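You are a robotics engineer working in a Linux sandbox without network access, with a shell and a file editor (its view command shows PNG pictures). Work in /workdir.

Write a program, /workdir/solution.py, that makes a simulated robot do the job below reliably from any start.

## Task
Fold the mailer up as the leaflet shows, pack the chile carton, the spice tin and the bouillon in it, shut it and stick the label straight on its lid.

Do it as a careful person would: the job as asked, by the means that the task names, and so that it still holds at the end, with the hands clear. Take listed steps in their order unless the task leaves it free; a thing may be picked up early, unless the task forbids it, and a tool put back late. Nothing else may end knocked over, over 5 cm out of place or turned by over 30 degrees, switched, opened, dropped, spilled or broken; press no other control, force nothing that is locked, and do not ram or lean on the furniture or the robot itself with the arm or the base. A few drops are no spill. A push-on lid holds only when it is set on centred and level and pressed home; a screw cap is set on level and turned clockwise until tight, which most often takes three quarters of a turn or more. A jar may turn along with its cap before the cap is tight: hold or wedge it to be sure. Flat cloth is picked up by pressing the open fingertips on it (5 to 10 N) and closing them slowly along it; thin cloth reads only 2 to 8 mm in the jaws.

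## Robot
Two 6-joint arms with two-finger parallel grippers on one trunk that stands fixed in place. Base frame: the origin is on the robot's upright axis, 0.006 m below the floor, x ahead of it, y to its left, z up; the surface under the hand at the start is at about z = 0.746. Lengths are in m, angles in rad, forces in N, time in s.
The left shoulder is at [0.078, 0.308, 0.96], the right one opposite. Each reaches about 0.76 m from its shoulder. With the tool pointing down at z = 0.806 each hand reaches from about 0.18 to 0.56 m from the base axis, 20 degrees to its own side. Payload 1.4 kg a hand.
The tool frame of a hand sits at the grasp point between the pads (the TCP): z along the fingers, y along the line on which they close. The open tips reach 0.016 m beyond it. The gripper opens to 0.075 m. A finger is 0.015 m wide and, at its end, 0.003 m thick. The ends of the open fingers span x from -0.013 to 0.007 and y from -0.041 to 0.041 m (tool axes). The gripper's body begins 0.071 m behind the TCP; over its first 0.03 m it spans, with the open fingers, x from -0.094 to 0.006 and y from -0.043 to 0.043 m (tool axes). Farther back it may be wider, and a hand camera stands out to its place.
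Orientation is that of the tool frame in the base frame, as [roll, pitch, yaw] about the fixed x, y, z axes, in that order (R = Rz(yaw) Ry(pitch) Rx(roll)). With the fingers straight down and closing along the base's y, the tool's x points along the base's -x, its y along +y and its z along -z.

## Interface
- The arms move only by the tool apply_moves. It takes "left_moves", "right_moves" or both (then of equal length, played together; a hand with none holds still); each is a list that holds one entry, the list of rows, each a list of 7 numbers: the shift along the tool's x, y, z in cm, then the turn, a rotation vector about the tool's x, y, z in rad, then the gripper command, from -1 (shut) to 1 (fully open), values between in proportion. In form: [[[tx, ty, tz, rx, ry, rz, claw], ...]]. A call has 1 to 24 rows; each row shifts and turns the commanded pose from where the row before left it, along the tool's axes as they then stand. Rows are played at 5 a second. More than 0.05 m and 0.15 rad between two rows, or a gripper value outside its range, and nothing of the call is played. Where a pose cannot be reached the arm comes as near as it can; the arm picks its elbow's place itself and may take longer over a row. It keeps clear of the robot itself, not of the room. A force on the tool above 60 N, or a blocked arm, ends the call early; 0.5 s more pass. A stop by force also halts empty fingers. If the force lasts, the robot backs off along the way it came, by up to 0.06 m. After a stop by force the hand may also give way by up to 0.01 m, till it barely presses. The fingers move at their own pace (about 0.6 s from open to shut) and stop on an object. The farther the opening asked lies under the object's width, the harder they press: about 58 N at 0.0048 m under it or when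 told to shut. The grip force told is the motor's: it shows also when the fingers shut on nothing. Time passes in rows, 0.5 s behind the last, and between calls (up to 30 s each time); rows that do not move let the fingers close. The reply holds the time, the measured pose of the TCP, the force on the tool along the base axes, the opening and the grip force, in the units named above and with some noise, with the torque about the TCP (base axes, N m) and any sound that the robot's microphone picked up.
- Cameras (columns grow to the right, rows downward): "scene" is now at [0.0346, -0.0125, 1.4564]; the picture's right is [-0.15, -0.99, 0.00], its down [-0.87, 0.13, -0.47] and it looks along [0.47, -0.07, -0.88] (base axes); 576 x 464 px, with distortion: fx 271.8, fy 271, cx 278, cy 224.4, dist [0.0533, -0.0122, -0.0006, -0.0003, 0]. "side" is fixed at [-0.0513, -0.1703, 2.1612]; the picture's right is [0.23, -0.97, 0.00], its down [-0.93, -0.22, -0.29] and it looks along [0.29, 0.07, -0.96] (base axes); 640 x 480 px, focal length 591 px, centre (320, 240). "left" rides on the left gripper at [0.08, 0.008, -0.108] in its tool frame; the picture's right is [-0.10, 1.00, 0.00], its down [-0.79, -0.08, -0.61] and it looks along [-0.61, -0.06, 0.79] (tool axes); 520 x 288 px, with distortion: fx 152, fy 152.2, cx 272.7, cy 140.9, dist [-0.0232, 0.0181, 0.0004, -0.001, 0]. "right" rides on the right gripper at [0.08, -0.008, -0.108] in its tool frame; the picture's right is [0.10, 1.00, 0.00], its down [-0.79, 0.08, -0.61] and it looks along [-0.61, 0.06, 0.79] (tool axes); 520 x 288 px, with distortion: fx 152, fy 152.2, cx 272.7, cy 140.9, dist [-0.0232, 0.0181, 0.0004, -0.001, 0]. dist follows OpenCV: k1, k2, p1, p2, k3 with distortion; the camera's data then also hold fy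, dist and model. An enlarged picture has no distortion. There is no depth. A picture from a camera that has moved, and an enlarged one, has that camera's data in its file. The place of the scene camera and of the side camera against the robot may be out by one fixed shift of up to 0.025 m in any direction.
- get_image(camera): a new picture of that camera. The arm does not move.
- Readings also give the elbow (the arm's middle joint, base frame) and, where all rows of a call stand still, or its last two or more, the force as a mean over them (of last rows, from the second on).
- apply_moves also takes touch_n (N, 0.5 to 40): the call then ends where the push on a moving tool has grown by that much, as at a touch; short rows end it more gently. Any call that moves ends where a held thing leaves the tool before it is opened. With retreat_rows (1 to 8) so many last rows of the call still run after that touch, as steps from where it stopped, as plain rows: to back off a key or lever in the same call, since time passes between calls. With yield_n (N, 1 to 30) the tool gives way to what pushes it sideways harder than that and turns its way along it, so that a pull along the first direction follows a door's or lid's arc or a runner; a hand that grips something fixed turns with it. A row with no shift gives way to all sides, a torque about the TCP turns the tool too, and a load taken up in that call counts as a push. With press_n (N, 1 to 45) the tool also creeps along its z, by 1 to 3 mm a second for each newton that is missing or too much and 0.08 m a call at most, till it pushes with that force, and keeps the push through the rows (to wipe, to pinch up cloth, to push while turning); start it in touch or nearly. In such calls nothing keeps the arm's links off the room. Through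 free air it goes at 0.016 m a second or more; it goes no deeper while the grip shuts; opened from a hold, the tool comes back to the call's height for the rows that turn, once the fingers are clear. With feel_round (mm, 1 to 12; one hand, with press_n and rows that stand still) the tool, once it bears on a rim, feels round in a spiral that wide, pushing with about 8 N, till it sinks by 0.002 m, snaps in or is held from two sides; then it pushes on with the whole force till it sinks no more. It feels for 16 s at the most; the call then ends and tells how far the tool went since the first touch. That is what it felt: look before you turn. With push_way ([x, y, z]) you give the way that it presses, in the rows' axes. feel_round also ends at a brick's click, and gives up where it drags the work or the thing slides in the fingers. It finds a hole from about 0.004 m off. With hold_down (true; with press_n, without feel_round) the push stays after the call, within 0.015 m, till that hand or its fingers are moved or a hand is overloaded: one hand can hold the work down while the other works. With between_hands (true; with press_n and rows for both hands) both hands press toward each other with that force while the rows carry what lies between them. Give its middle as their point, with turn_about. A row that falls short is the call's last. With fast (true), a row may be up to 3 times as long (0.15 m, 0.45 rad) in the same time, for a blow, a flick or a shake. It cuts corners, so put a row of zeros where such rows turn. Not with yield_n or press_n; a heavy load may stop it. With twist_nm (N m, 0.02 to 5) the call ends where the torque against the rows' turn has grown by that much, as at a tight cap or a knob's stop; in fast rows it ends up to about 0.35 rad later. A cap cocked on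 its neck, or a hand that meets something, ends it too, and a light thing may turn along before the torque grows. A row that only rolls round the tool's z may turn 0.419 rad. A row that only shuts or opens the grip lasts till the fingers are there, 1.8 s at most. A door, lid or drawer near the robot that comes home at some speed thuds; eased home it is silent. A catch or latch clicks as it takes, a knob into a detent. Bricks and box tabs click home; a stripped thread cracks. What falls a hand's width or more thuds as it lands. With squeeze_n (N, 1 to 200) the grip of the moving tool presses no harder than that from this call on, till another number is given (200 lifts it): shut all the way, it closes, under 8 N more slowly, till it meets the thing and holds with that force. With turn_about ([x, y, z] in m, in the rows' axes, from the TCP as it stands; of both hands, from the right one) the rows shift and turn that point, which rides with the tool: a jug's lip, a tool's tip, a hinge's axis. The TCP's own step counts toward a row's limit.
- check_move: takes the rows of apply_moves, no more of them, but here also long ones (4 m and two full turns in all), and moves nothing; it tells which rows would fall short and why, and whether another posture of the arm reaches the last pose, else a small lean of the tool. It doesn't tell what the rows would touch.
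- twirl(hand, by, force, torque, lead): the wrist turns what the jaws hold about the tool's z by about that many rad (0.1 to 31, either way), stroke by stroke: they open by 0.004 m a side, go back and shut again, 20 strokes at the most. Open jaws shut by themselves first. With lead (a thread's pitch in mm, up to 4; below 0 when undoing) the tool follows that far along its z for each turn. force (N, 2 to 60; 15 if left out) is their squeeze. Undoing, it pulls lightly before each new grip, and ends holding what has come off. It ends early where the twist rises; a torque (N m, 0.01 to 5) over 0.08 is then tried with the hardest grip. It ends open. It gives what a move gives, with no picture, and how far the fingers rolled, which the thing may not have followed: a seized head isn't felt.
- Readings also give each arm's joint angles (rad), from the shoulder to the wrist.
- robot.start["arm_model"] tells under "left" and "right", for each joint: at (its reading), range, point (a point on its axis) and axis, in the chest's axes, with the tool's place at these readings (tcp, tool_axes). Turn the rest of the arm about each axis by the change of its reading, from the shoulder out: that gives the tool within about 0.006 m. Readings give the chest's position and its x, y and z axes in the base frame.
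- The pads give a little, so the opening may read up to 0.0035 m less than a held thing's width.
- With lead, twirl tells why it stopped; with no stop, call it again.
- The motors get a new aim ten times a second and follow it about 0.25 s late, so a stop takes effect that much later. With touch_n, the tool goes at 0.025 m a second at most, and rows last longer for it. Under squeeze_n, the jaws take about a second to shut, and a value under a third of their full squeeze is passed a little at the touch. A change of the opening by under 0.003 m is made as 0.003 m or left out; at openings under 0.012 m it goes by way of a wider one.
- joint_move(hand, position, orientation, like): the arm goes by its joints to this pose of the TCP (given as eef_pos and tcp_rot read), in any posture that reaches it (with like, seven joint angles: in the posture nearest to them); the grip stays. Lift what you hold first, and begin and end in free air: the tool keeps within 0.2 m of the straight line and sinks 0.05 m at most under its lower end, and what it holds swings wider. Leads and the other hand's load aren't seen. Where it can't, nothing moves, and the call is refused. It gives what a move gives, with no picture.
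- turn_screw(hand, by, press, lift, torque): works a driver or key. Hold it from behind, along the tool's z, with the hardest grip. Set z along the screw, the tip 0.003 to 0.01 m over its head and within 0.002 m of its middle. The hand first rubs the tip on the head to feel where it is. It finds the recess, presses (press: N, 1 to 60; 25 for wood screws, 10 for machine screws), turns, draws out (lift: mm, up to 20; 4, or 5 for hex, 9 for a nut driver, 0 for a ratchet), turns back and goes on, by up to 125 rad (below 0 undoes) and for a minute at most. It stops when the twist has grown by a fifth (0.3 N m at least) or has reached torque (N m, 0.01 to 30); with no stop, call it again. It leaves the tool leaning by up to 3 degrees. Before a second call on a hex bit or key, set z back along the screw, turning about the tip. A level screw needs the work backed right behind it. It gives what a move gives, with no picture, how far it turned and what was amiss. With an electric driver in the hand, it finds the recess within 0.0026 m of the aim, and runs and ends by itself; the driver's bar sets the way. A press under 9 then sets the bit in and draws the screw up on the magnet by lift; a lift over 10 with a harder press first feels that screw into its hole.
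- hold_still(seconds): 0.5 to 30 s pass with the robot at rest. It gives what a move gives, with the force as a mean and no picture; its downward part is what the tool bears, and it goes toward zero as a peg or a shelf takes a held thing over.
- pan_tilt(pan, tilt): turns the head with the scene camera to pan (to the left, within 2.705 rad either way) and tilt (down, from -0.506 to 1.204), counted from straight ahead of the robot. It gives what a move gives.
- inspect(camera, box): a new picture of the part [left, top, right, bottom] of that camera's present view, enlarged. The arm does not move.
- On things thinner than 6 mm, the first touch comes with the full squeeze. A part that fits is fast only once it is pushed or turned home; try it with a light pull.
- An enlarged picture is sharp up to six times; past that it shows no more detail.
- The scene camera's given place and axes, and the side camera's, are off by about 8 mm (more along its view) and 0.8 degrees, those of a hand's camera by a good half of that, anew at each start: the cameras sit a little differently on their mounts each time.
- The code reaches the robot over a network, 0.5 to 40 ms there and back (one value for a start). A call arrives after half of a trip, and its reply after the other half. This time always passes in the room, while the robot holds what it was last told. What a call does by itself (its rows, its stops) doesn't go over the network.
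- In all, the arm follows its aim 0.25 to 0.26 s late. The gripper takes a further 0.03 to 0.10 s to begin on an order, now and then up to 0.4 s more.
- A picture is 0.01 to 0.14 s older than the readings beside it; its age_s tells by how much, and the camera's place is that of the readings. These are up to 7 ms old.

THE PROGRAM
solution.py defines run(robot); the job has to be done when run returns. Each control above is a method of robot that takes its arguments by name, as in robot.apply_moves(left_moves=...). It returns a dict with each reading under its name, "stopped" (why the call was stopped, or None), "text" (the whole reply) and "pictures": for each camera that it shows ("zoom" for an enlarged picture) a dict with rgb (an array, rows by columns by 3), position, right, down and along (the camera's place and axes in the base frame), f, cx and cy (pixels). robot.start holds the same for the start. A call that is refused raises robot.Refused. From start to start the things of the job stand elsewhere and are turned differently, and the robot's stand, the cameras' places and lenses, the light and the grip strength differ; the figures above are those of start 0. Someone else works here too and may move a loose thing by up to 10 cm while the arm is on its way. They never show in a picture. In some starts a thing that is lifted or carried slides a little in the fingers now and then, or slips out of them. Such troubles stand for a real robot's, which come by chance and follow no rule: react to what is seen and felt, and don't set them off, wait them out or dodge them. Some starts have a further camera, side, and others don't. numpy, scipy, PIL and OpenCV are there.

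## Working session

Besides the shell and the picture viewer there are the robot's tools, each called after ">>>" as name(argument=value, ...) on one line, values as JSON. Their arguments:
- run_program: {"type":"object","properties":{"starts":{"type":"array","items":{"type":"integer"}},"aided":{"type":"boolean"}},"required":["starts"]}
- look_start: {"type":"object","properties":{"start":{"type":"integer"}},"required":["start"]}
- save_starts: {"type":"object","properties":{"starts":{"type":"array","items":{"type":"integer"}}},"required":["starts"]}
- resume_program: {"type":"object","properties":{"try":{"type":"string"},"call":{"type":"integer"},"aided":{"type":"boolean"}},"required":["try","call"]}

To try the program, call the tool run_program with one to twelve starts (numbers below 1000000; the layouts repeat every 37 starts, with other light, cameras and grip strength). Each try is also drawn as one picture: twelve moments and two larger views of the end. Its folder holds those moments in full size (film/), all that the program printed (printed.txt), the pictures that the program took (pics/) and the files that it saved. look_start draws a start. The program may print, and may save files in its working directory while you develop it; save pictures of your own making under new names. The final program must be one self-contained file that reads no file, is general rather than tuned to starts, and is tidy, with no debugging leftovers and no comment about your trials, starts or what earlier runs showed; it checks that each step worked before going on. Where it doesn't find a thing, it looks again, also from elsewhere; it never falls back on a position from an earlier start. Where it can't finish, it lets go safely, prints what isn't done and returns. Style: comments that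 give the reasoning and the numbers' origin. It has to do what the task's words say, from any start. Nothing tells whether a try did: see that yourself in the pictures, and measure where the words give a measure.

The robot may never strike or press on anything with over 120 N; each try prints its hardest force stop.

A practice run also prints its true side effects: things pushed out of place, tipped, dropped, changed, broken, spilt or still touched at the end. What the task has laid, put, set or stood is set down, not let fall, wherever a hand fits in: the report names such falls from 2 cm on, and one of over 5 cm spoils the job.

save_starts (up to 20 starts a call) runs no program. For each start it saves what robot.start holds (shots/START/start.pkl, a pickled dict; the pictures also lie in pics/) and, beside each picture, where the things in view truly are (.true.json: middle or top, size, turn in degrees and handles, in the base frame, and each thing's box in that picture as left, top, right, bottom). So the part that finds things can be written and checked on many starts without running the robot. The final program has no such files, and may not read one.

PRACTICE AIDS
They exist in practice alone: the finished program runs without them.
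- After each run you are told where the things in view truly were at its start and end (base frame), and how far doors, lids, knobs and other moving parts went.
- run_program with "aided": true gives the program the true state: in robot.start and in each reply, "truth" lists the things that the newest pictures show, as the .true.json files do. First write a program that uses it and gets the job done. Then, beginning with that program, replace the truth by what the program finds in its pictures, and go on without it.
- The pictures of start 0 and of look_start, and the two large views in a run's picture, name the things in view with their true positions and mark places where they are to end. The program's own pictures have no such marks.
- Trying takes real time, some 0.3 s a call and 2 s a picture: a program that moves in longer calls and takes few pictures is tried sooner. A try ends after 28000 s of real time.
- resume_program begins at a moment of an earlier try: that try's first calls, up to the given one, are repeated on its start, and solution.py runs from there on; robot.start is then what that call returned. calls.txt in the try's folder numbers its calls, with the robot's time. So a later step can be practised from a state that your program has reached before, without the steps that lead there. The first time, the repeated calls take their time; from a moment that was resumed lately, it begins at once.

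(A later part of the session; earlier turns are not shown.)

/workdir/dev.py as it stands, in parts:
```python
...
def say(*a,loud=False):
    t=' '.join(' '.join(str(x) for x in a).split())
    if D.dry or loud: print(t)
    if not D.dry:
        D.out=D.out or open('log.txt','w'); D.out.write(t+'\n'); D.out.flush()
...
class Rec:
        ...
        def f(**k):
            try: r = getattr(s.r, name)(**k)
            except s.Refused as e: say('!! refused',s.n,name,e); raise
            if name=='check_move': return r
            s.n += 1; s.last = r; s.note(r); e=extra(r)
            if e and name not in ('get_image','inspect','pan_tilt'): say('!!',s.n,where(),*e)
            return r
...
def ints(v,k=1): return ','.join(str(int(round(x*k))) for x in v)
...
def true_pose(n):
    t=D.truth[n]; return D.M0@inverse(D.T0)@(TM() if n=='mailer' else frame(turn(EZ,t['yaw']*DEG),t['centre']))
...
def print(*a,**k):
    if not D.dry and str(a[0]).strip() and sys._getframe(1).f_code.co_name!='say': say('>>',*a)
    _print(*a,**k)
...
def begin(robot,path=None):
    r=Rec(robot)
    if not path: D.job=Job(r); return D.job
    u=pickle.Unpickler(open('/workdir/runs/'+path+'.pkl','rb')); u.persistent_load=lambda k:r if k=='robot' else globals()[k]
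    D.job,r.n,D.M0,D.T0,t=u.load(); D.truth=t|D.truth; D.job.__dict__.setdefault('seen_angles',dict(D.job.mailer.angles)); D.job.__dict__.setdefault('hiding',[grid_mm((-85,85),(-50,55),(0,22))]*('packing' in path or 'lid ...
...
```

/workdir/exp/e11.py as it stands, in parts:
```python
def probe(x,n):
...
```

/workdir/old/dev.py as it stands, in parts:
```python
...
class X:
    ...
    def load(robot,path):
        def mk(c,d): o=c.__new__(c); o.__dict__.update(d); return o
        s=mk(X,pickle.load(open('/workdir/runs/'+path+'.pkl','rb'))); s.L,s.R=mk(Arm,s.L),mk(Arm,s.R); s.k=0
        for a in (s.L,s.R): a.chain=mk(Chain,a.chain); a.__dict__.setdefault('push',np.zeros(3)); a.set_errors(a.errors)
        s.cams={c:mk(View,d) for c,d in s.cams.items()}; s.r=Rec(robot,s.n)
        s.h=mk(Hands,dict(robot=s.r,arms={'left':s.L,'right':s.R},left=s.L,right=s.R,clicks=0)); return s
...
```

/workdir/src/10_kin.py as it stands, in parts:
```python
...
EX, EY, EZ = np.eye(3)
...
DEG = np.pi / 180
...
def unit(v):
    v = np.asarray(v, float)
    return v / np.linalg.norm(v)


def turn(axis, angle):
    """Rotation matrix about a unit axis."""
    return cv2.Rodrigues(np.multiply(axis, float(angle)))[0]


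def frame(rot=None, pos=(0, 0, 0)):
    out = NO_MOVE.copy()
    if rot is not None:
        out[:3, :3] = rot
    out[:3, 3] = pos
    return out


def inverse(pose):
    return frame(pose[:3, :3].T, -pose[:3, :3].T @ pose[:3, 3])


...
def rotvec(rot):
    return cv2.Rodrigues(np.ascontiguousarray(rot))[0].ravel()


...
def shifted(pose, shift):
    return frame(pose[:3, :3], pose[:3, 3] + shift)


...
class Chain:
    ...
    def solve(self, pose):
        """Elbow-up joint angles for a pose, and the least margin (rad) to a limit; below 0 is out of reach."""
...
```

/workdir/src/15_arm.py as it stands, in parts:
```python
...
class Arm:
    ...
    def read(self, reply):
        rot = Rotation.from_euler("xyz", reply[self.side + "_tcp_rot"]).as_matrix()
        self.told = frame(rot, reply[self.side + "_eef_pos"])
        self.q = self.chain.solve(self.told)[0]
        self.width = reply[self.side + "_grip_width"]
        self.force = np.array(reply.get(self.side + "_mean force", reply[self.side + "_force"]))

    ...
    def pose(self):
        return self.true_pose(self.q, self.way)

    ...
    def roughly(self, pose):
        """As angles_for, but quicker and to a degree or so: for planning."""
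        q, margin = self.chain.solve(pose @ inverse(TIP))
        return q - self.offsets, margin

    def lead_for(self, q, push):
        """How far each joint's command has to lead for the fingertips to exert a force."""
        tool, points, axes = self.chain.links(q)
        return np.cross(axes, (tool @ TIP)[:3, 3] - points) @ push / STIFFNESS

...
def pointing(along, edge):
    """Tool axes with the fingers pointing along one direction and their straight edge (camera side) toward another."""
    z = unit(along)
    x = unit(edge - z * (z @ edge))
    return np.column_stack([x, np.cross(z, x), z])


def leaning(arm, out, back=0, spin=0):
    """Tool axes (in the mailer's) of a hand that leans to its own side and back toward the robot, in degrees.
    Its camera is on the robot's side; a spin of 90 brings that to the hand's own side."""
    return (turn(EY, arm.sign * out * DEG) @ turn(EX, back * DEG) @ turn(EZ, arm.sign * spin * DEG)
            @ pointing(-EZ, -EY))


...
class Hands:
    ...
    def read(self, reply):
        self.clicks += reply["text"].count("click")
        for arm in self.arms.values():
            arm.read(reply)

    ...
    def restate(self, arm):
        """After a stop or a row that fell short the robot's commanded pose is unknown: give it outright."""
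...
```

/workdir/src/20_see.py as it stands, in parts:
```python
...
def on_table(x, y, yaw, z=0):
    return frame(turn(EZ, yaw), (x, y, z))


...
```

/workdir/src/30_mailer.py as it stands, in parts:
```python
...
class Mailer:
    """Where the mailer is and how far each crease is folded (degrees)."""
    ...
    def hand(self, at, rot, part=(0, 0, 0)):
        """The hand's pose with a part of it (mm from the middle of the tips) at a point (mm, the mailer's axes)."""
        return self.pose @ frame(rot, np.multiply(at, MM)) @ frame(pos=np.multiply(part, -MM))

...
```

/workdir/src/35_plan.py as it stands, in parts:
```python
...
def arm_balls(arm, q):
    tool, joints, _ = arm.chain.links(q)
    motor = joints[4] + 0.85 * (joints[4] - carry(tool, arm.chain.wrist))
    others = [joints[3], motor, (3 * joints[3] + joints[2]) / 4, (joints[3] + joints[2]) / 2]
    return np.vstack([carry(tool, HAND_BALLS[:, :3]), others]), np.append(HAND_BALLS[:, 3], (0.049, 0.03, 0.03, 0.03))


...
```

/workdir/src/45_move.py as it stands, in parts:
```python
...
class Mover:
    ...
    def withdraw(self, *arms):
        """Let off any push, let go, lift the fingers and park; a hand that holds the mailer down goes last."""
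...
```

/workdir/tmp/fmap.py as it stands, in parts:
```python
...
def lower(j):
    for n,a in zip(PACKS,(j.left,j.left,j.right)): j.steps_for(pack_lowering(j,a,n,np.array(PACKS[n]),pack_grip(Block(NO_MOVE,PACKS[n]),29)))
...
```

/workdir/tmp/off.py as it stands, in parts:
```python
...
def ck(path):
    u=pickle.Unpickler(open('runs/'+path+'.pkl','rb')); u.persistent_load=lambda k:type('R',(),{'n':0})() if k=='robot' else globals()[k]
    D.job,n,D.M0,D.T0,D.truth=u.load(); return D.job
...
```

```bash
cd /workdir && cat exp/full.py; cat > exp/m1.py <<'E'
def row(A,B,cl):
    s=inverse(A)@B; return [*map(float,100*s[:3,3]),*map(float,rotvec(s[:3,:3])),float(cl)]
def run(robot):
    import re
    j=begin(robot,'067_start4/getting_ready'); L,R=j.left,j.right; j.hands.read(robot.start)
    j.mailer.pose=true_pose('mailer'); M=j.mailer.pose
    # scans from the state with the left holding
    Rr=R.told[:3,:3]
    for nm,d in (('+x',EX),('-x',-EX),('+y',EY),('-y',-EY),('+z',EZ),('-z',-EZ)):
        v=[*map(float,Rr.T@M[:3,:3]@d*0.5),0.,0.,0.,-0.1]
        t=robot.check_move(right_moves=[[v]*20])['text']; t2=robot.check_move(right_moves=[[v]*20],left_moves=[[[0.]*6+[-1.]]*20])['text']
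        v=[*map(float,L.told[:3,:3].T@M[:3,:3]@d*0.5),0.,0.,0.,-1.]
        t3=robot.check_move(left_moves=[[v]*20])['text']
        say(nm,*[re.findall(r'\((row \d+: [^;]*; short by [\d.]*)',x)[:1] for x in (t,t2,t3)])
    say('q',L.q,R.q)
    for a in (R,L): j.hands.restate(a)
    j.steadying=L; j.withdraw(L,R)
    rng=np.random.default_rng(0); out=[]
    while len(out)<900:
        T={}; c=np.array([rng.uniform(.28,.5),rng.uniform(-.2,.2),rng.uniform(.74,.85)])
        for a in (L,R):
            z=np.array([rng.uniform(-.5,1.),a.sign*rng.uniform(-.2,1.5),-1]); b=np.pi+a.sign*rng.uniform(-1.5,2.3)
            p=c+[rng.uniform(-.09,.09),-a.sign*.13,rng.uniform(-.07,.05)]
            T[a]=frame(pointing(z,np.array([np.cos(b),np.sin(b),0])),p)
        E={a:shifted(T[a],(0,a.sign*.184,0)) for a in T}
        if min(a.chain.solve(X[a])[1] for a in T for X in (T,E))<.08: continue
        cl={a:float(rng.choice([-1,0,1])) for a in T}
        rows={a:[row(a.command,T[a],cl[a])]+[row(T[a],shifted(T[a],(0,a.sign*.008,0)),cl[a])]*23 for a in T}
        try: r=robot.check_move(left_moves=[rows[L]],right_moves=[rows[R]])
        except robot.Refused as e: say(e); continue
        out.append((T[L],T[R],cl[L],cl[R],r['text']))
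    pickle.dump(out,open('probe.pkl','wb')); print(' '*3000)
E
./mk exp/m1.py
```

```text
@hook(None,'label_offset')
def _(old,j):
    r=old(j); say('label offset',None if r is None else ints(r*(1000,1000,1/DEG))); return r
def run(robot):
    phases(begin(robot), *STAGES.values())
```

>>> resume_program(try="067_start4", call=154, aided=true)

```text
start 4: the program ran to its end; ended at 230 s after 924 calls; force stops 0; side effects: none; picture: runs/068_start4/film.png
truly, at the start (base frame, m): mailer middle [0.448, -0.158, 0.737], turned -106.0 degrees; chile carton middle [0.517, 0.203, 0.744], turned -83.0 degrees; mailer inside top [0.452, -0.159, 0.738], turned -106.0 degrees; spice tin middle [0.409, 0.162, 0.744], turned -115.0 degrees; bouillon middle [0.311, -0.468, 0.743], turned -2.0 degrees; label middle [0.435, -0.486, 0.81], turned -89.0 degrees; mailer left front ear middle [0.391, -0.006, 0.737], turned to -0.0 degrees (shut 90.0, open 0.0); mailer front wall middle [0.354, -0.131, 0.737], turned to 0.0 degrees (shut 90.0, open 0.0); mailer right front ear middle [0.32, -0.256, 0.737], turned to -0.0 degrees (shut 90.0, open 0.0); mailer right inner wall middle [0.392, -0.354, 0.737], turned to 0.0 degrees (shut 90.0, open 0.0); mailer right wall top middle [0.402, -0.321, 0.737], turned to 0.0 degrees (shut 90.0, open 0.0); mailer right outer wall middle [0.411, -0.287, 0.737], turned to 0.0 degrees (shut 90.0, open 0.0); mailer left outer wall middle [0.485, -0.028, 0.737], turned to 0.0 degrees (shut 90.0, open 0.0); mailer left wall top middle [0.495, 0.006, 0.737], turned to 0.0 degrees (shut 90.0, open 0.0); mailer left inner wall middle [0.504, 0.039, 0.737], turned to 0.0 degrees (shut 90.0, open 0.0); label feeder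 middle [0.468, -0.485, 0.773], turned -89.0 degrees
truly, at the end (base frame, m): mailer middle [0.433, -0.046, 0.737], turned -87.0 degrees; chile carton middle [0.517, 0.203, 0.744], turned -83.0 degrees; mailer inside top [0.437, -0.045, 0.738], turned -87.0 degrees; spice tin middle [0.398, 0.26, 0.744], turned -5.0 degrees; bouillon middle [0.311, -0.468, 0.743], turned -2.0 degrees; label middle [0.435, -0.486, 0.81], turned -89.0 degrees; label feeder middle [0.468, -0.485, 0.773], turned -89.0 degrees; mailer right front ear middle [0.344, -0.181, 0.737], turned to 0.9 degrees (shut 90.0, open 0.0); mailer right inner wall middle [0.445, -0.249, 0.737], turned to -0.0 degrees (shut 90.0, open 0.0); mailer right wall top middle [0.443, -0.215, 0.737], turned to -0.0 degrees (shut 90.0, open 0.0); mailer left inner wall middle [0.42, 0.158, 0.737], turned to -0.0 degrees (shut 90.0, open 0.0); mailer right outer wall middle [0.441, -0.18, 0.737], turned to 0.0 degrees (shut 90.0, open 0.0); mailer left wall top middle [0.422, 0.124, 0.737], turned to 0.0 degrees (shut 90.0, open 0.0); mailer left front ear middle [0.328, 0.078, 0.737], turned to 0.7 degrees (shut 90.0, open 0.0); mailer left outer wall middle [0.425, 0.089, 0.737], turned to 0.0 degrees (shut 90.0, open 0.0); mailer right back ear middle [0.537, -0.169, 0.737], turned to 0.1 degrees (shut 90.0, open 0.0)
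truly, parts that move: mailer left front ear turns from 90 (shut) to 0 (open) degrees: -0 at the start, -0 to 9 on the way, 0.7 at the end; mailer front wall turns from 90 (shut) to 0 (open) degrees: 0 at the start, 0 to 0.4 on the way, 0.4 at the end; mailer right front ear turns from 90 (shut) to 0 (open) degrees: -0 at the start, -0 to 6.2 on the way, 0.9 at the end; mailer right inner wall turns from 90 (shut) to 0 (open) degrees: 0 at the start, 0 to 0 on the way, -0 at the end; mailer right wall top turns from 90 (shut) to 0 (open) degrees: 0 at the start, 0 to 0 on the way, -0 at the end; mailer right outer wall turns from 90 (shut) to 0 (open) degrees: 0 at the start, 0 to 0.1 on the way, 0 at the end; mailer left outer wall turns from 90 (shut) to 0 (open) degrees: 0 at the start, 0 to 0.1 on the way, 0 at the end; mailer left wall top turns from 90 (shut) to 0 (open) degrees: 0 at the start, 0 to 0 on the way, 0 at the end
```

```bash
cd /workdir && cut -c1-260 runs/068_start4/log.txt | sed 's/the arm would meet the other arm/MEET/g' | head -14; python3 -c "
import pickle,collections,re
P=pickle.load(open('runs/068_start4/probe.pkl','rb')); print(collections.Counter((re.findall(r'\(row (\d+): ([^;]*)',p[4])+[('','')])[0][1] for p in P)); print(sorted(collections.Counter(int((re.findall(r'\(row (\d+): the arm would meet the other',p[4])+[0])[0]) for p in P).items())); print([p[4] for p in P if 'meet the other' in p[4]][3][:400])"
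```

```text
+x [] [] ['row 2: MEET; short by 0.005']
-x ['row 3: MEET; short by 0.004'] ['row 3: MEET; short by 0.004'] []
+y [] [] ["row 12: the arm can't take that pose from this posture; short by 0.005"]
-y [] [] ['row 9: MEET; short by 0.003']
+z ['row 7: MEET; short by 0.004'] ['row 7: MEET; short by 0.004'] []
-z [] [] []
q [0.4859 1.3018 1.0049 0.5897 0.6891 0.2666] [ 0.9049 0.5751 2.0929 0.3448 1.7589 -0.7393]
114 r30,-110,35 e-8,3,3 f0,0,-1 | MAI434,-46,737/-86/0 CAR517,203,744/-83/0 TIN398,260,744/-5/0 BOU311,-468,743/-2/0 LAB435,-486,810/-89/0 FEE468,-485,773/-89/0
116 l13,17,15 e-2,-3,-3 f1,2,-1 | MAI433,-46,737/-87/0
Counter({'': 543, 'the arm would meet the other arm': 269, "the arm would meet the robot's body": 88})
[(0, 628), (4, 1), (6, 1), (7, 1), (8, 2), (9, 3), (10, 6), (11, 3), (12, 12), (13, 7), (14, 7), (15, 17), (16, 19), (17, 22), (18, 21), (19, 21), (20, 20), (21, 21), (22, 37), (23, 21), (24, 30)]
left hand would fall short: row 24 (row 24: the arm would meet the other arm; short by 0.005 m and 0.0 rad; another posture of the arm reaches the last pose)
right hand would fall short: row 1, 2, 3, 4, 5, 6, 7, 8, 9, 10, 11, 12, 13, 14, 15, 16, 17, 18, 19, 20, 21, 22, 23, 24 (row 1: the arm would meet the robot's body; short by 0.088 m and 0.227 rad; no clear posture reaches the last pose from he
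```

```bash
cd /workdir && cat > tmp/arms.py <<'E'
exec(open('tmp/off.py').read())
import re,collections
j=ck('067_start4/getting_ready'); L,R=j.left,j.right
B=[];F=[]
for TL,TR,cl,cr,t in pickle.load(open('runs/068_start4/probe.pkl','rb')):
    if "robot's body" in t: continue
    Q=lambda s:(L.chain.solve(shifted(TL,(0,-s,0)))[0],R.chain.solve(shifted(TR,(0,s,0)))[0],cl,cr)
    m=re.findall(r'(left|right) hand would fall short: [^(]*\(row (\d+): the arm would meet the other arm; short by ([\d.]+)',t)
    if m:
        s=[(int(n)-1)*.008-float(d) for _,n,d in m]; B.append(Q(min(s))); F.append(Q(min(s)-.012))
    elif 'short' not in t or 'none' in t.lower() or 'no row' in t.lower(): F+=[Q(.184),Q(.15)]
def gap(qa,qb):
    A,ra=arm_balls(L,qa); C,rb=arm_balls(R,qb); d=np.linalg.norm(A[:,None]-C,axis=-1)-ra[:,None]-rb; return d
if __name__=='__main__':
    print(len(B),len(F))
    g=np.array([gap(*b[:2]).min() for b in B])*1000; print(np.percentile(g,[0,10,25,50,75,90,95,100]).round())
    print(collections.Counter(tuple(map(int,np.unravel_index(gap(*b[:2]).argmin(),gap(*b[:2]).shape))) for b,x in zip(B,g) if x>18).most_common(12))
    g=np.array([gap(*b[:2]).min() for b in F])*1000; print(np.percentile(g,[0,10,25,50,75,90]).round())
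E
python3 tmp/arms.py; python3 -c "import torch" ; python3 -c "import jax"; python3 -c "import numba"; nproc
```

```text
266 1352
[-63. -44. -37. -24.  -6.   5.   8.  18.]
[]
[-75. -49. -41. -28.  -9.  15.]
2Traceback (most recent call last):
  File "<string>", line 1, in <module>
    import torch
ModuleNotFoundError: No module named 'torch'
Traceback (most recent call last):
  File "<string>", line 1, in <module>
    import jax
ModuleNotFoundError: No module named 'jax'
Traceback (most recent call last):
  File "<string>", line 1, in <module>
    import numba
ModuleNotFoundError: No module named 'numba'
```

```bash
cd /workdir && cat > tmp/t3.py <<'E'
__name__='x'
exec(open('tmp/arms.py').read())
qa=np.array([0.4859,1.3018,1.0049,0.5897,0.6891,0.2666]); qb=np.array([0.9049,0.5751,2.0929,0.3448,1.7589,-0.7393])
ca=qa+L.lead_for(qa,np.array([-4,0,-28])); cb=qb+R.lead_for(qb,np.array([8,0,0]))
for a,b in ((ca,cb),(qa,cb),(ca,qb),(qa,qb)):
    d=gap(a,b); k=np.argsort(d.ravel())[:4]; A=arm_balls(L,a)[0]; C=arm_balls(R,b)[0]
    print(*[(int(i//14),int(i%14),round(d.ravel()[i]*1000),ints(unit(A[i//14]-C[i%14])@turn(EZ,-87*DEG),100)) for i in k])
def g2(a,b):
    d=gap(a,b).copy(); d[:6,:6]=1; return d
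g=np.array([g2(*b[:2]).min() for b in B])*1000; print(np.percentile(g,[0,10,25,50,75,90,95,100]).round())
C=collections.defaultdict(list)
for b,x in zip(B,g): C[tuple(sorted(map(int,np.unravel_index(g2(*b[:2]).argmin(),(14,14)))))].append(round(x))
for k,v in sorted(C.items(),key=lambda kv:-len(kv[1]))[:14]: print(k,len(v),np.percentile(v,[0,50,100]))
E
python3 tmp/t3.py
```

```text
(13, 11, 60, '-73,52,-44') (12, 3, 69, '-67,75,0') (13, 3, 72, '-84,43,34') (10, 3, 76, '-39,87,-29')
(6, 3, 37, '-66,54,-51') (6, 2, 54, '-55,79,-28') (13, 11, 58, '-75,64,17') (6, 1, 63, '-90,43,-4')
(13, 11, 65, '-74,63,-24') (12, 11, 94, '-44,76,-48') (12, 3, 102, '-59,79,13') (13, 3, 104, '-74,54,40')
(6, 3, 57, '-64,74,-22') (13, 11, 77, '-67,67,32') (6, 2, 85, '-51,86,-11') (7, 3, 89, '-34,92,-18')
[-47. -26. -16.  -5.   5.  10.  12.  24.]
(3, 8) 24 [-24.   -8.5  13. ]
(2, 8) 23 [-18.  -9.   5.]
(11, 11) 17 [ 4. 10. 21.]
(4, 8) 16 [-29.  -12.5   7. ]
(2, 11) 15 [-7.  6. 15.]
(1, 8) 15 [-19.  -6.  13.]
(3, 11) 14 [ 4.  6. 11.]
(6, 11) 13 [-9. -5.  9.]
(10, 11) 12 [ 2.   4.5 12. ]
(1, 7) 10 [-47. -19.   1.]
(3, 7) 10 [-41.  -22.5   0. ]
(5, 8) 9 [-35. -12.   7.]
(4, 6) 8 [-44.  -25.5  -4. ]
(4, 7) 7 [-28. -21.  -3.]
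```

```bash
cd /workdir && cat > exp/m1.py <<'E'
def row(A,B,cl):
    s=inverse(A)@B; return [*map(float,100*s[:3,3]),*map(float,rotvec(s[:3,:3])),float(cl)]
def run(robot):
    j=begin(robot,'067_start4/getting_ready'); L,R=j.left,j.right; j.hands.read(robot.start)
    j.mailer.pose=true_pose('mailer'); M=j.mailer.pose
    for a in (R,L): j.hands.restate(a)
    j.steadying=L; j.withdraw(L,R)
    rng=np.random.default_rng(1); out=[]; U=rng.uniform
    while len(out)<1200:
        m=Mailer(on_table(U(.36,.46),U(-.18,.18),U(-100,-75)*DEG,M[2,3])); h=(L,R)[rng.integers(2)]; T={}
        for a in (L,R):
            if a is h: P=m.hand((U(-40,40),U(-40,50),3),leaning(a,U(0,55),U(-20,45),U(-90,130))); push=np.array([U(-4,2),0,-U(15,32)])
            else: P=m.hand((U(-40,40),U(-140,0),U(0,90)),leaning(a,U(-5,35),U(-15,35),U(-30,130))); push=np.array([U(0,9),0,0])
            q,mg=a.roughly(P); T[a]=shifted(a.chain.pose(q+a.lead_for(q,push)),(0,-a.sign*.09,0))
        E={a:shifted(T[a],(0,a.sign*.184,0)) for a in T}
        if min(a.chain.solve(X[a])[1] for a in T for X in (T,E))<.05: continue
        cl={a:float(rng.choice([-1,0,1])) for a in T}
        rows={a:[row(a.command,T[a],cl[a])]+[row(T[a],shifted(T[a],(0,a.sign*.008,0)),cl[a])]*23 for a in T}
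        try: r=robot.check_move(left_moves=[rows[L]],right_moves=[rows[R]])
        except robot.Refused as e: say(e); continue
        out.append((T[L],T[R],cl[L],cl[R],r['text']))
    pickle.dump(out,open('probe.pkl','wb')); print(' '*3000)
E
./mk exp/m1.py
```

```text
(no output)
```

>>> resume_program(try="067_start4", call=154, aided=true)

```text
start 4: the program ran to its end; ended at 235 s after 1206 calls; force stops 0; side effects: none; picture: runs/069_start4/film.png
truly, at the start (base frame, m): mailer middle [0.448, -0.158, 0.737], turned -106.0 degrees; chile carton middle [0.517, 0.203, 0.744], turned -83.0 degrees; mailer inside top [0.452, -0.159, 0.738], turned -106.0 degrees; spice tin middle [0.409, 0.162, 0.744], turned -115.0 degrees; bouillon middle [0.311, -0.468, 0.743], turned -2.0 degrees; label middle [0.435, -0.486, 0.81], turned -89.0 degrees; mailer left front ear middle [0.391, -0.006, 0.737], turned to -0.0 degrees (shut 90.0, open 0.0); mailer front wall middle [0.354, -0.131, 0.737], turned to 0.0 degrees (shut 90.0, open 0.0); mailer right front ear middle [0.32, -0.256, 0.737], turned to -0.0 degrees (shut 90.0, open 0.0); mailer right inner wall middle [0.392, -0.354, 0.737], turned to 0.0 degrees (shut 90.0, open 0.0); mailer right wall top middle [0.402, -0.321, 0.737], turned to 0.0 degrees (shut 90.0, open 0.0); mailer right outer wall middle [0.411, -0.287, 0.737], turned to 0.0 degrees (shut 90.0, open 0.0); mailer left outer wall middle [0.485, -0.028, 0.737], turned to 0.0 degrees (shut 90.0, open 0.0); mailer left wall top middle [0.495, 0.006, 0.737], turned to 0.0 degrees (shut 90.0, open 0.0); mailer left inner wall middle [0.504, 0.039, 0.737], turned to 0.0 degrees (shut 90.0, open 0.0); label feeder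 middle [0.468, -0.485, 0.773], turned -89.0 degrees
truly, at the end (base frame, m): mailer middle [0.428, -0.043, 0.737], turned -86.0 degrees; chile carton middle [0.517, 0.203, 0.744], turned -83.0 degrees; mailer inside top [0.432, -0.043, 0.738], turned -86.0 degrees; spice tin middle [0.398, 0.26, 0.744], turned -5.0 degrees; bouillon middle [0.311, -0.468, 0.743], turned -2.0 degrees; label middle [0.435, -0.486, 0.81], turned -89.0 degrees; label feeder middle [0.468, -0.485, 0.773], turned -89.0 degrees; mailer right inner wall middle [0.441, -0.247, 0.737], turned to 0.0 degrees (shut 90.0, open 0.0); mailer right front ear middle [0.34, -0.179, 0.737], turned to 1.0 degrees (shut 90.0, open 0.0); mailer right wall top middle [0.439, -0.213, 0.737], turned to 0.0 degrees (shut 90.0, open 0.0); mailer left inner wall middle [0.415, 0.16, 0.737], turned to -0.0 degrees (shut 90.0, open 0.0); mailer right outer wall middle [0.437, -0.178, 0.737], turned to 0.0 degrees (shut 90.0, open 0.0); mailer left wall top middle [0.417, 0.126, 0.737], turned to 0.0 degrees (shut 90.0, open 0.0); mailer left front ear middle [0.323, 0.08, 0.737], turned to 0.8 degrees (shut 90.0, open 0.0); mailer left outer wall middle [0.419, 0.091, 0.737], turned to -0.0 degrees (shut 90.0, open 0.0); mailer right back ear middle [0.533, -0.167, 0.737], turned to 0.1 degrees (shut 90.0, open 0.0)
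truly, parts that move: mailer left front ear turns from 90 (shut) to 0 (open) degrees: -0 at the start, -0 to 0.8 on the way, 0.8 at the end; mailer front wall turns from 90 (shut) to 0 (open) degrees: 0 at the start, 0 to 0.2 on the way, 0.2 at the end; mailer right front ear turns from 90 (shut) to 0 (open) degrees: -0 at the start, -0 to 1 on the way, 1 at the end; mailer right inner wall turns from 90 (shut) to 0 (open) degrees: 0 at the start, 0 to 0 on the way, 0 at the end; mailer right wall top turns from 90 (shut) to 0 (open) degrees: 0 at the start, 0 to 0 on the way, 0 at the end; mailer right outer wall turns from 90 (shut) to 0 (open) degrees: 0 at the start, 0 to 0.1 on the way, 0 at the end; mailer left outer wall turns from 90 (shut) to 0 (open) degrees: 0 at the start, 0 to 0.1 on the way, -0 at the end; mailer left wall top turns from 90 (shut) to 0 (open) degrees: 0 at the start, 0 to 0 on the way, 0 at the end
```

```bash
cd /workdir && sed -i "s#in pickle.load(open('runs/068_start4/probe.pkl','rb'))#in pickle.load(open('runs/068_start4/probe.pkl','rb'))+pickle.load(open('runs/069_start4/probe.pkl','rb'))#" tmp/arms.py && cat > tmp/t3.py <<'E'
__name__='x'
exec(open('tmp/arms.py').read())
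print(len(B),len(F))
g=np.array([gap(*b[:2]).min() for b in B])*1000; print(np.percentile(g,[0,10,25,50,75,90,95,100]).round())
C=collections.defaultdict(list)
for b,x in zip(B,g):
    if x>18: C[tuple(map(int,np.unravel_index(gap(*b[:2]).argmin(),(14,14))))].append(round(x))
for k,v in sorted(C.items(),key=lambda kv:-len(kv[1]))[:14]: print(k,len(v),np.percentile(v,[0,50,100]))
for b,x in sorted(zip(B,g),key=lambda t:-t[1])[:6]: print(round(x),b[0].round(2),b[1].round(2))
E
python3 tmp/t3.py
```

```text
681 2969
[-63. -37. -17.   2.   8.  15.  27.  92.]
(10, 6) 4 [20. 29. 34.]
(2, 13) 4 [19. 38. 42.]
(3, 10) 4 [20.  22.5 31. ]
(6, 0) 3 [20. 24. 55.]
(0, 11) 3 [20. 25. 73.]
(3, 13) 3 [29. 43. 51.]
(10, 1) 3 [21. 28. 29.]
(0, 6) 3 [27. 39. 75.]
(6, 6) 2 [29. 39. 49.]
(11, 10) 2 [18.  19.5 21. ]
(3, 11) 2 [18. 19. 20.]
(13, 3) 2 [25.  30.5 36. ]
(2, 10) 2 [22. 30. 38.]
(2, 12) 2 [38. 39. 40.]
92 [0.85 0.97 1.03 0.87 1.86 1.45] [ 1.16  1.06  1.69  0.41  1.7  -0.9 ]
75 [0.94 0.5  1.81 0.76 1.59 0.44] [ 0.58  1.04  2.46 -0.69  1.34  1.58]
73 [0.95 0.04 2.37 0.37 2.04 0.69] [ 0.94  1.03  2.19 -0.18  1.4  -0.75]
55 [0.18 1.29 1.54 0.45 1.17 0.97] [ 0.98  0.67  1.55  0.44  1.68 -0.46]
54 [ 1.3   0.65  1.73  0.04  2.17 -0.53] [0.45 0.93 1.77 0.64 1.46 1.54]
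53 [ 0.69  1.11  0.94  0.87  1.27 -0.11] [1.1  1.11 1.43 0.41 2.04 0.18]
```

```bash
cd /workdir && cat > tmp/armfit.py <<'E'
__name__='x'
exec(open('tmp/arms.py').read())
from scipy.optimize import least_squares
def frames(arm,q):
    c=arm.chain; T=np.eye(4); out=[]
    for p,a,ang in zip(c.points,c.axes,q-c.zero):
        r=turn(a,ang); T=T@frame(r,p-r@p); out.append(T@frame(pos=(p[0],c.points[0][1],p[2])))
    return np.array(out[1:4]+[T@c.tool])
print((L.chain.points-L.chain.points[0]).round(3)*1000,(R.chain.points-R.chain.points[0]).round(3)[:,1]*1000)
FB=[np.array([frames(a,b[i]) for b in B]) for i,a in enumerate((L,R))]; FF=[np.array([frames(a,b[i]) for b in F]) for i,a in enumerate((L,R))]
S=[(0,0,0,264,45),(0,0,0,180,35),(1,0,0,60,35),(1,60,0,60,30),(1,120,0,60,30),(1,180,0,60,30),(1,150,0,30,30),(1,80,0,20,30),(2,0,0,0,49),(2,70,0,74,30),(2,70,0,40,30),(2,30,0,50,30),
   (3,-25,0,-40,33),(3,-75,19,-75,27),(3,-75,-19,-75,27),(3,-10,16,-80,31),(3,-10,-16,-80,31),(3,86,0,-125,24),(3,-44,0,-130,30),(4,-45,0,-175,30),(3,0,0,0,12)]
S=np.array(S,float); link=np.minimum(S[:,0].astype(int),3); skip=(S[:,0]==3)[:,None]&(S[:,0]==3); p0=S[:,1:].ravel()/1000
def gaps(p,FR):
    p=p.reshape(-1,4); P=[np.einsum('nkij,kj->nki',f[:,link,:3,:3],p[:,:3])+f[:,link,:3,3] for f in FR]
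    v=P[0][:,:,None]-P[1][:,None]; n=np.linalg.norm(v,axis=-1); d=n-p[:,3,None]-p[:,3]+skip
    k=d.reshape(len(d),-1).argmin(1); a,b=k//len(S),k%len(S); i=np.arange(len(d)); u=v[i,a,b]/n[i,a,b][:,None]
    J=np.zeros((len(d),len(S),4)); J[i,a,:3]+=np.einsum('ni,nij->nj',u,FR[0][i,link[a],:3,:3]); J[i,b,:3]-=np.einsum('ni,nij->nj',u,FR[1][i,link[b],:3,:3]); J[i,a,3]-=1; J[i,b,3]-=1
    return d[i,a,b],J.reshape(len(d),-1),a,b
def res(p): return np.r_[gaps(p,FB)[0],np.minimum(gaps(p,FF)[0],0)*.7,(p-p0)*.04]*1000
def jac(p): g,J,*_=gaps(p,FF); return np.r_[gaps(p,FB)[1],J*(g<0)[:,None]*.7,np.eye(len(p))*.04]*1000
p=least_squares(res,p0,jac,loss='soft_l1',f_scale=4,max_nfev=60).x
g,_,a,b=gaps(p,FB); print(np.percentile(g*1000,[0,5,25,50,75,95,99,100]).round(),np.percentile(gaps(p,FF)[0]*1000,[0,1,5]).round())
for i,(s,r) in enumerate(zip(S,p.reshape(-1,4))): print(i,int(s[0]),ints(r,1000),(a==i).sum(),(b==i).sum(),end=' | ')
print([(round(g[i]*1000),int(a[i]),int(b[i])) for i in np.argsort(-g)[:10]])
qa=np.array([0.4859,1.3018,1.0049,0.5897,0.6891,0.2666]); qb=np.array([0.9049,0.5751,2.0929,0.3448,1.7589,-0.7393])
ca=qa+L.lead_for(qa,np.array([-4,0,-28])); cb=qb+R.lead_for(qb,np.array([8,0,0])); g,_,a,b=gaps(p,[frames(L,ca)[None],frames(R,cb)[None]]); print(g,a,b)
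E
python3 tmp/armfit.py
```

```text
[[  0.   0.   0.]
 [ 20.  -0.  41.]
 [ 20.  -0. 305.]
 [265.  -0. 365.]
 [339.  -0. 404.]
 [374.  -0. 365.]] [ 0. -0.  0. -0. -0. -0.]Traceback (most recent call last):
  File "/workdir/tmp/armfit.py", line 22, in <module>
    p=least_squares(res,p0,jac,loss='soft_l1',f_scale=4,max_nfev=60).x
      ~~~~~~~~~~~~~^^^^^^^^^^^^^^^^^^^^^^^^^^^^^^^^^^^^^^^^^^^^^^^^^
    return func(*args, **kwargs)
    vector_fun = VectorFunction(
        fun_wrapped,
    ...<6 lines>...
        workers=workers
    )
    self._update_fun()
    ~~~~~~~~~~~~~~~~^^
    self.f = self.fun_wrapped(xp_copy(self.x))
             ~~~~~~~~~~~~~~~~^^^^^^^^^^^^^^^^^
    return np.atleast_1d(self.fun(x))
                         ~~~~~~~~^^^
    return self.f(x, *self.args, **self.kwargs)
           ~~~~~~^^^^^^^^^^^^^^^^^^^^^^^^^^^^^^
  File "/workdir/tmp/armfit.py", line 20, in res
    def res(p): return np.r_[gaps(p,FB)[0],np.minimum(gaps(p,FF)[0],0)*.7,(p-p0)*.04]*1000
                             ~~~~^^^^^^
  File "/workdir/tmp/armfit.py", line 15, in gaps
    p=p.reshape(-1,4); P=[np.einsum('nkij,kj->nki',f[:,link,:3,:3],p[:,:3])+f[:,link,:3,3] for f in FR]
                          ~~~~~~~~~~~~~~~~~~~~~~~~~~~~~~~~~~~~~~~~~~~~~~~~~^~~~~~~~~~~~~~~
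ValueError: operands could not be broadcast together with shapes (681,21,3) (21,681,3) 
```

```bash
cd /workdir && sed -i 's/+f\[:,link,:3,3\] for/+f[:,link][...,:3,3] for/' tmp/armfit.py && python3 tmp/armfit.py 2>&1 | tail -n +7 | tail -8
```

```text
[-26. -10.  -1.   4.  12.  21.  30.  38.] [-26. -15.  -8.]
0 0 9,38,261,9 0 3 | 1 0 50,-23,197,23 7 7 | 2 1 -7,-5,66,3 0 0 | 3 1 73,37,153,13 3 12 | 4 1 142,20,123,11 22 15 | 5 1 166,19,40,9 13 23 | 6 1 175,8,-14,9 10 20 | 7 1 113,-15,-30,10 11 4 | 8 2 24,6,16,11 59 46 | 9 2 140,9,120,18 182 176 | 10 2 133,30,53,12 29 72 | 11 2 28,-8,93,15 88 64 | 12 3 -52,1,20,16 54 40 | 13 3 -128,37,-17,13 28 37 | 14 3 -126,-61,-32,13 39 34 | 15 3 56,87,-72,10 3 12 | 16 3 53,-59,-58,15 18 11 | 17 3 59,21,-80,14 20 21 | 18 3 -38,3,-143,4 9 7 | 19 4 -58,-3,-61,10 58 47 | 20 3 10,17,66,15 28 30 | [(38, 19, 13), (38, 8, 15), (35, 8, 9), (33, 9, 17), (32, 11, 18), (31, 5, 9), (31, 8, 3), (30, 8, 9), (30, 9, 11), (28, 10, 14)]
[0.037] [7] [9]
```

```bash
cd /workdir && python3 - <<'E'
s=open('tmp/armfit.py').read().split('def res')[0].replace("print((L.ch","0 and print((L.ch")
exec(s)
print(np.percentile(gaps(p0,FB)[0]*1000,[0,5,25,50,75,95,100]).round()); g,_,a,b=gaps(p0,FF); print(np.percentile(g*1000,[0,5,25,50]).round())
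print(collections.Counter(tuple(sorted((int(x),int(y)))) for x,y,z in zip(a,b,g) if z<-.015).most_common(14))
print(collections.Counter(re.sub(r'[\d., ]+',' ',p[4])[:70] for p in pickle.load(open('runs/069_start4/probe.pkl','rb'))).most_common(8))
k=np.argsort(g)[:5]; print([(F[i][0].round(1),F[i][1].round(1),a[i],b[i]) for i in k][:3])
E
```

```text
[-25.  -6.   2.   8.  12.  23.  54.]
[-76. -55. -37.  -4.]
[((8, 17), 69), ((8, 16), 65), ((8, 9), 53), ((4, 8), 48), ((8, 15), 48), ((6, 8), 44), ((8, 12), 43), ((8, 13), 39), ((8, 14), 37), ((8, 18), 35), ((3, 8), 35), ((8, 8), 34), ((7, 8), 30), ((5, 8), 22)]
[('every row is in reach', 601), ('left hand would fall short: row (row : the arm would meet the other ar', 407), ("left hand would fall short: row (row : the arm would meet the robot's ", 112), ("right hand would fall short: row (row : the arm would meet the robot's", 65), ('right hand would fall short: row (row : the arm would meet the other a', 15)]
[(array([0.9, 1.1, 1.1, 0.5, 1.4, 1.1]), array([ 0.5,  0.8,  1.8,  0.6,  1.5, -0.7]), np.int64(19), np.int64(8)), (array([ 1. ,  0.9,  1.5,  0.7,  1.8, -0.9]), array([0.8, 0.6, 2.1, 0.1, 1.1, 0.3]), np.int64(8), np.int64(8)), (array([0.8, 1. , 1.7, 0.3, 1.6, 1.3]), array([0.9, 0.7, 1.6, 0.6, 2.1, 1. ]), np.int64(8), np.int64(16))]
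```

```bash
cd /workdir && python3 - <<'E'
s=open('tmp/armfit.py').read().split('def res')[0].replace("print((L.ch","0 and print((L.ch")
exec(s)
def allg(FR):
    p=p0.reshape(-1,4); P=[np.einsum('nkij,kj->nki',f[:,link,:3,:3],p[:,:3])+f[:,link][...,:3,3] for f in FR]
    return np.linalg.norm(P[0][:,:,None]-P[1][:,None],axis=-1)-p[:,3,None]-p[:,3]
PP=pickle.load(open('runs/069_start4/probe.pkl','rb'))
fr=[p for p in PP if p[4].startswith('every')]; print(set(p[4] for p in fr))
FR=[np.array([frames(a,a.chain.solve(shifted(p[i],(0,a.sign*s,0)))[0]) for p in fr for s in (.1,.14,.184)]) for i,a in enumerate((L,R))]
d=allg(FR).min(0); d=np.minimum(d,d.T); np.set_printoptions(linewidth=200); print(np.int32(d*1000)[[0,2,4,6,8,9,10,11,17,18,19]])
print(''.join('.' if p[4].startswith('every') else 'x' for p in PP[::12]))
E
```

```text
{'every row is in reach'}
[[ 81 140  50  20 -15 -39 -20  25 -74 -61 -48 -63  -9 -30  -3  10   3 -33 -27 -52  41]
 [ 50 123  42  -4 -42 -44 -28  -2 -67 -41 -37 -55  46  11  28  44  30   6  -1 -13  97]
 [-15  46 -42 -46 -27 -44 -50 -38 -75 -54 -50 -48 -45 -46 -41 -27 -21 -21 -48 -50  21]
 [-20  43 -28 -45 -50 -49 -42 -50 -61 -49 -45 -53 -26 -40 -45 -45 -57 -34 -45 -46  12]
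 [-74 -49 -67 -73 -75 -66 -61 -62 -61 -56 -64 -44 -67 -64 -67 -70 -73 -62 -68 -68 -49]
 [-61 -24 -41 -47 -54 -47 -49 -46 -56  20   0 -19 -52 -36 -38 -56 -52 -35 -36 -20 -34]
 [-48 -23 -37 -42 -50 -49 -45 -54 -64   0   7 -29 -51 -40 -44 -51 -52 -45 -35  -7 -32]
 [-63 -35 -55 -46 -48 -49 -53 -52 -44 -19 -29   8 -57 -41 -51 -45 -45 -34 -45 -33 -25]
 [-33  37   6  -1 -21 -41 -34 -20 -62 -35 -45 -34 -46 -30 -22 -41 -31 -26 -30 -46 -16]
 [-27 -30  -1 -26 -48 -51 -45 -36 -68 -36 -35 -45 -48 -35 -42 -37 -49 -30 -14 -38 -33]
 [-52 -27 -13 -47 -50 -49 -46 -43 -68 -20  -7 -33 -52 -44 -50 -44 -52 -46 -38 -10 -31]]
.xxxx..x.xxx.x.x..xxxxx..xx...x....xxxxxx...x..........xxxxx.x...xx..x.xxx.x..x..xxx..xxx..xx.x..xxx
```

```bash
cd /workdir && cat > tmp/t3.py <<'E'
s=open('tmp/armfit.py').read().split('def res')[0].replace("print((L.ch","0 and print((L.ch")
exec(s)
def allg(FR):
    p=p0.reshape(-1,4); P=[np.einsum('nkij,kj->nki',f[:,link,:3,:3],p[:,:3])+f[:,link][...,:3,3] for f in FR]
    return np.linalg.norm(P[0][:,:,None]-P[1][:,None],axis=-1)-p[:,3,None]-p[:,3]
PP=pickle.load(open('runs/069_start4/probe.pkl','rb'))
fr=[p for p in PP if p[4].startswith('every')]
FR=[np.array([frames(a,a.chain.solve(shifted(p[i],(0,a.sign*s,0)))[0]) for p in fr for s in (.184,)]) for i,a in enumerate((L,R))]
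d=allg(FR).min(0); d=np.minimum(d,d.T); np.set_printoptions(linewidth=200); print(np.int32(d*1000)[[4,8,9,19]])
print(collections.Counter(tuple(re.findall(r'(left|right) hand would fall short: [^(]*\(row \d+: the arm would meet the other',p[4])) for p in PP))
for p in [p for p in PP if 'other arm' in p[4]][:3]: print(p[4].replace('the arm would meet the other arm','M').replace('\n',' | '))
g,_,a,b=gaps(p0,FB); C=collections.defaultdict(list)
for x,i,k in zip(g,a,b): C[tuple(sorted((int(i),int(k))))].append(x*1000)
print(*[f'{k}:{len(v)}:{ints(np.percentile(v,[10,50,90]))}' for k,v in sorted(C.items(),key=lambda kv:-len(kv[1]))[:30]])
E
python3 tmp/t3.py
```

```text
[[-15  46 -42 -46 -27 -44 -50 -38 -58 -54 -50 -48 -45 -46 -41 -27 -21 -21 -48 -50  21]
 [-74 -49 -67 -73 -58 -66 -61 -62 -61 -21 -44 -18 -67 -52 -62 -63 -73 -62 -60 -53 -49]
 [-61 -24 -41 -47 -54 -37 -44 -45 -21  30   0  13 -32  -5 -27 -32 -41 -19 -36 -20 -18]
 [-52 -27 -13 -47 -50 -49 -45 -42 -53 -20  -7 -33 -45 -26 -29 -34 -43 -38 -20 -10 -30]]
Counter({(): 765, ('left', 'right'): 302, ('left',): 105, ('right',): 28})
right hand would fall short: row 24 (row 24: M; short by 0.006 m and 0.0 rad; another posture of the arm reaches the last pose)
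right hand would fall short: row 14, 15 (row 14: M; short by 0.007 m and 0.0 rad; another posture of the arm reaches the last pose)
left hand would fall short: row 22, 23 (row 22: M; short by 0.009 m and 0.0 rad; another posture of the arm reaches the last pose) | right hand would fall short: row 21, 22 (row 21: M; short by 0.007 m and 0.0 rad; another posture of the arm reaches the last pose)
(8, 9):68:5,12,17 (8, 13):47:3,7,12 (9, 12):44:-4,2,7 (9, 13):43:2,8,13 (8, 14):37:3,7,11 (9, 14):36:3,9,14 (9, 9):29:9,11,19 (9, 17):22:-8,-4,5 (8, 17):21:-7,-3,18 (10, 13):17:1,6,16 (9, 20):16:0,9,12 (11, 14):15:-4,2,5 (9, 15):14:-8,1,11 (11, 13):14:-3,4,8 (8, 12):14:-5,-1,6 (9, 16):13:-3,1,10 (11, 12):13:-6,1,8 (13, 19):12:4,13,21 (10, 14):12:7,10,19 (6, 9):11:-15,-2,4 (5, 14):10:7,16,19 (11, 17):9:-14,-10,-2 (17, 19):9:-5,2,11 (7, 9):9:-16,13,18 (10, 17):9:-10,-4,5 (14, 19):9:9,17,24 (9, 11):8:3,8,14 (6, 14):8:14,33,41 (10, 16):7:1,5,13 (10, 15):7:2,8,15
```

```bash
cd /workdir && sed -i "/elif 'short' not in t/d" tmp/arms.py && sed -i 's/(p-p0)\*.04/(p-p0)*.12/;s/len(p))\*.04/len(p))*.12/' tmp/armfit.py && python3 tmp/armfit.py 2>&1 | tail -n +7 | tail -8
```

```text
[-16.  -6.  -2.   0.   2.   6.   9.  15.] [-9. -1.  6.]
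0 0 0,-29,282,60 11 0 | 1 0 -7,-11,174,48 4 6 | 2 1 0,0,60,35 0 0 | 3 1 27,9,53,69 15 38 | 4 1 124,2,66,34 3 8 | 5 1 197,-1,65,43 27 31 | 6 1 155,2,57,33 3 6 | 7 1 81,-25,44,23 3 0 | 8 2 5,0,2,53 103 96 | 9 2 79,0,71,35 175 154 | 10 2 79,-3,43,31 11 0 | 11 2 59,-1,67,36 78 63 | 12 3 -17,0,-25,22 11 18 | 13 3 -75,17,-71,28 47 90 | 14 3 -77,-16,-67,27 68 57 | 15 3 -16,15,-78,30 0 40 | 16 3 -17,-13,-69,31 39 1 | 17 3 89,-2,-117,12 24 36 | 18 3 -44,0,-130,30 0 0 | 19 4 -45,0,-155,35 42 33 | 20 3 2,-1,11,11 17 4 | [(15, 3, 9), (11, 9, 8), (11, 5, 3), (11, 8, 17), (10, 8, 13), (9, 9, 9), (9, 9, 13), (9, 9, 17), (9, 9, 3), (9, 9, 9)]
[0.0167] [0] [9]
```

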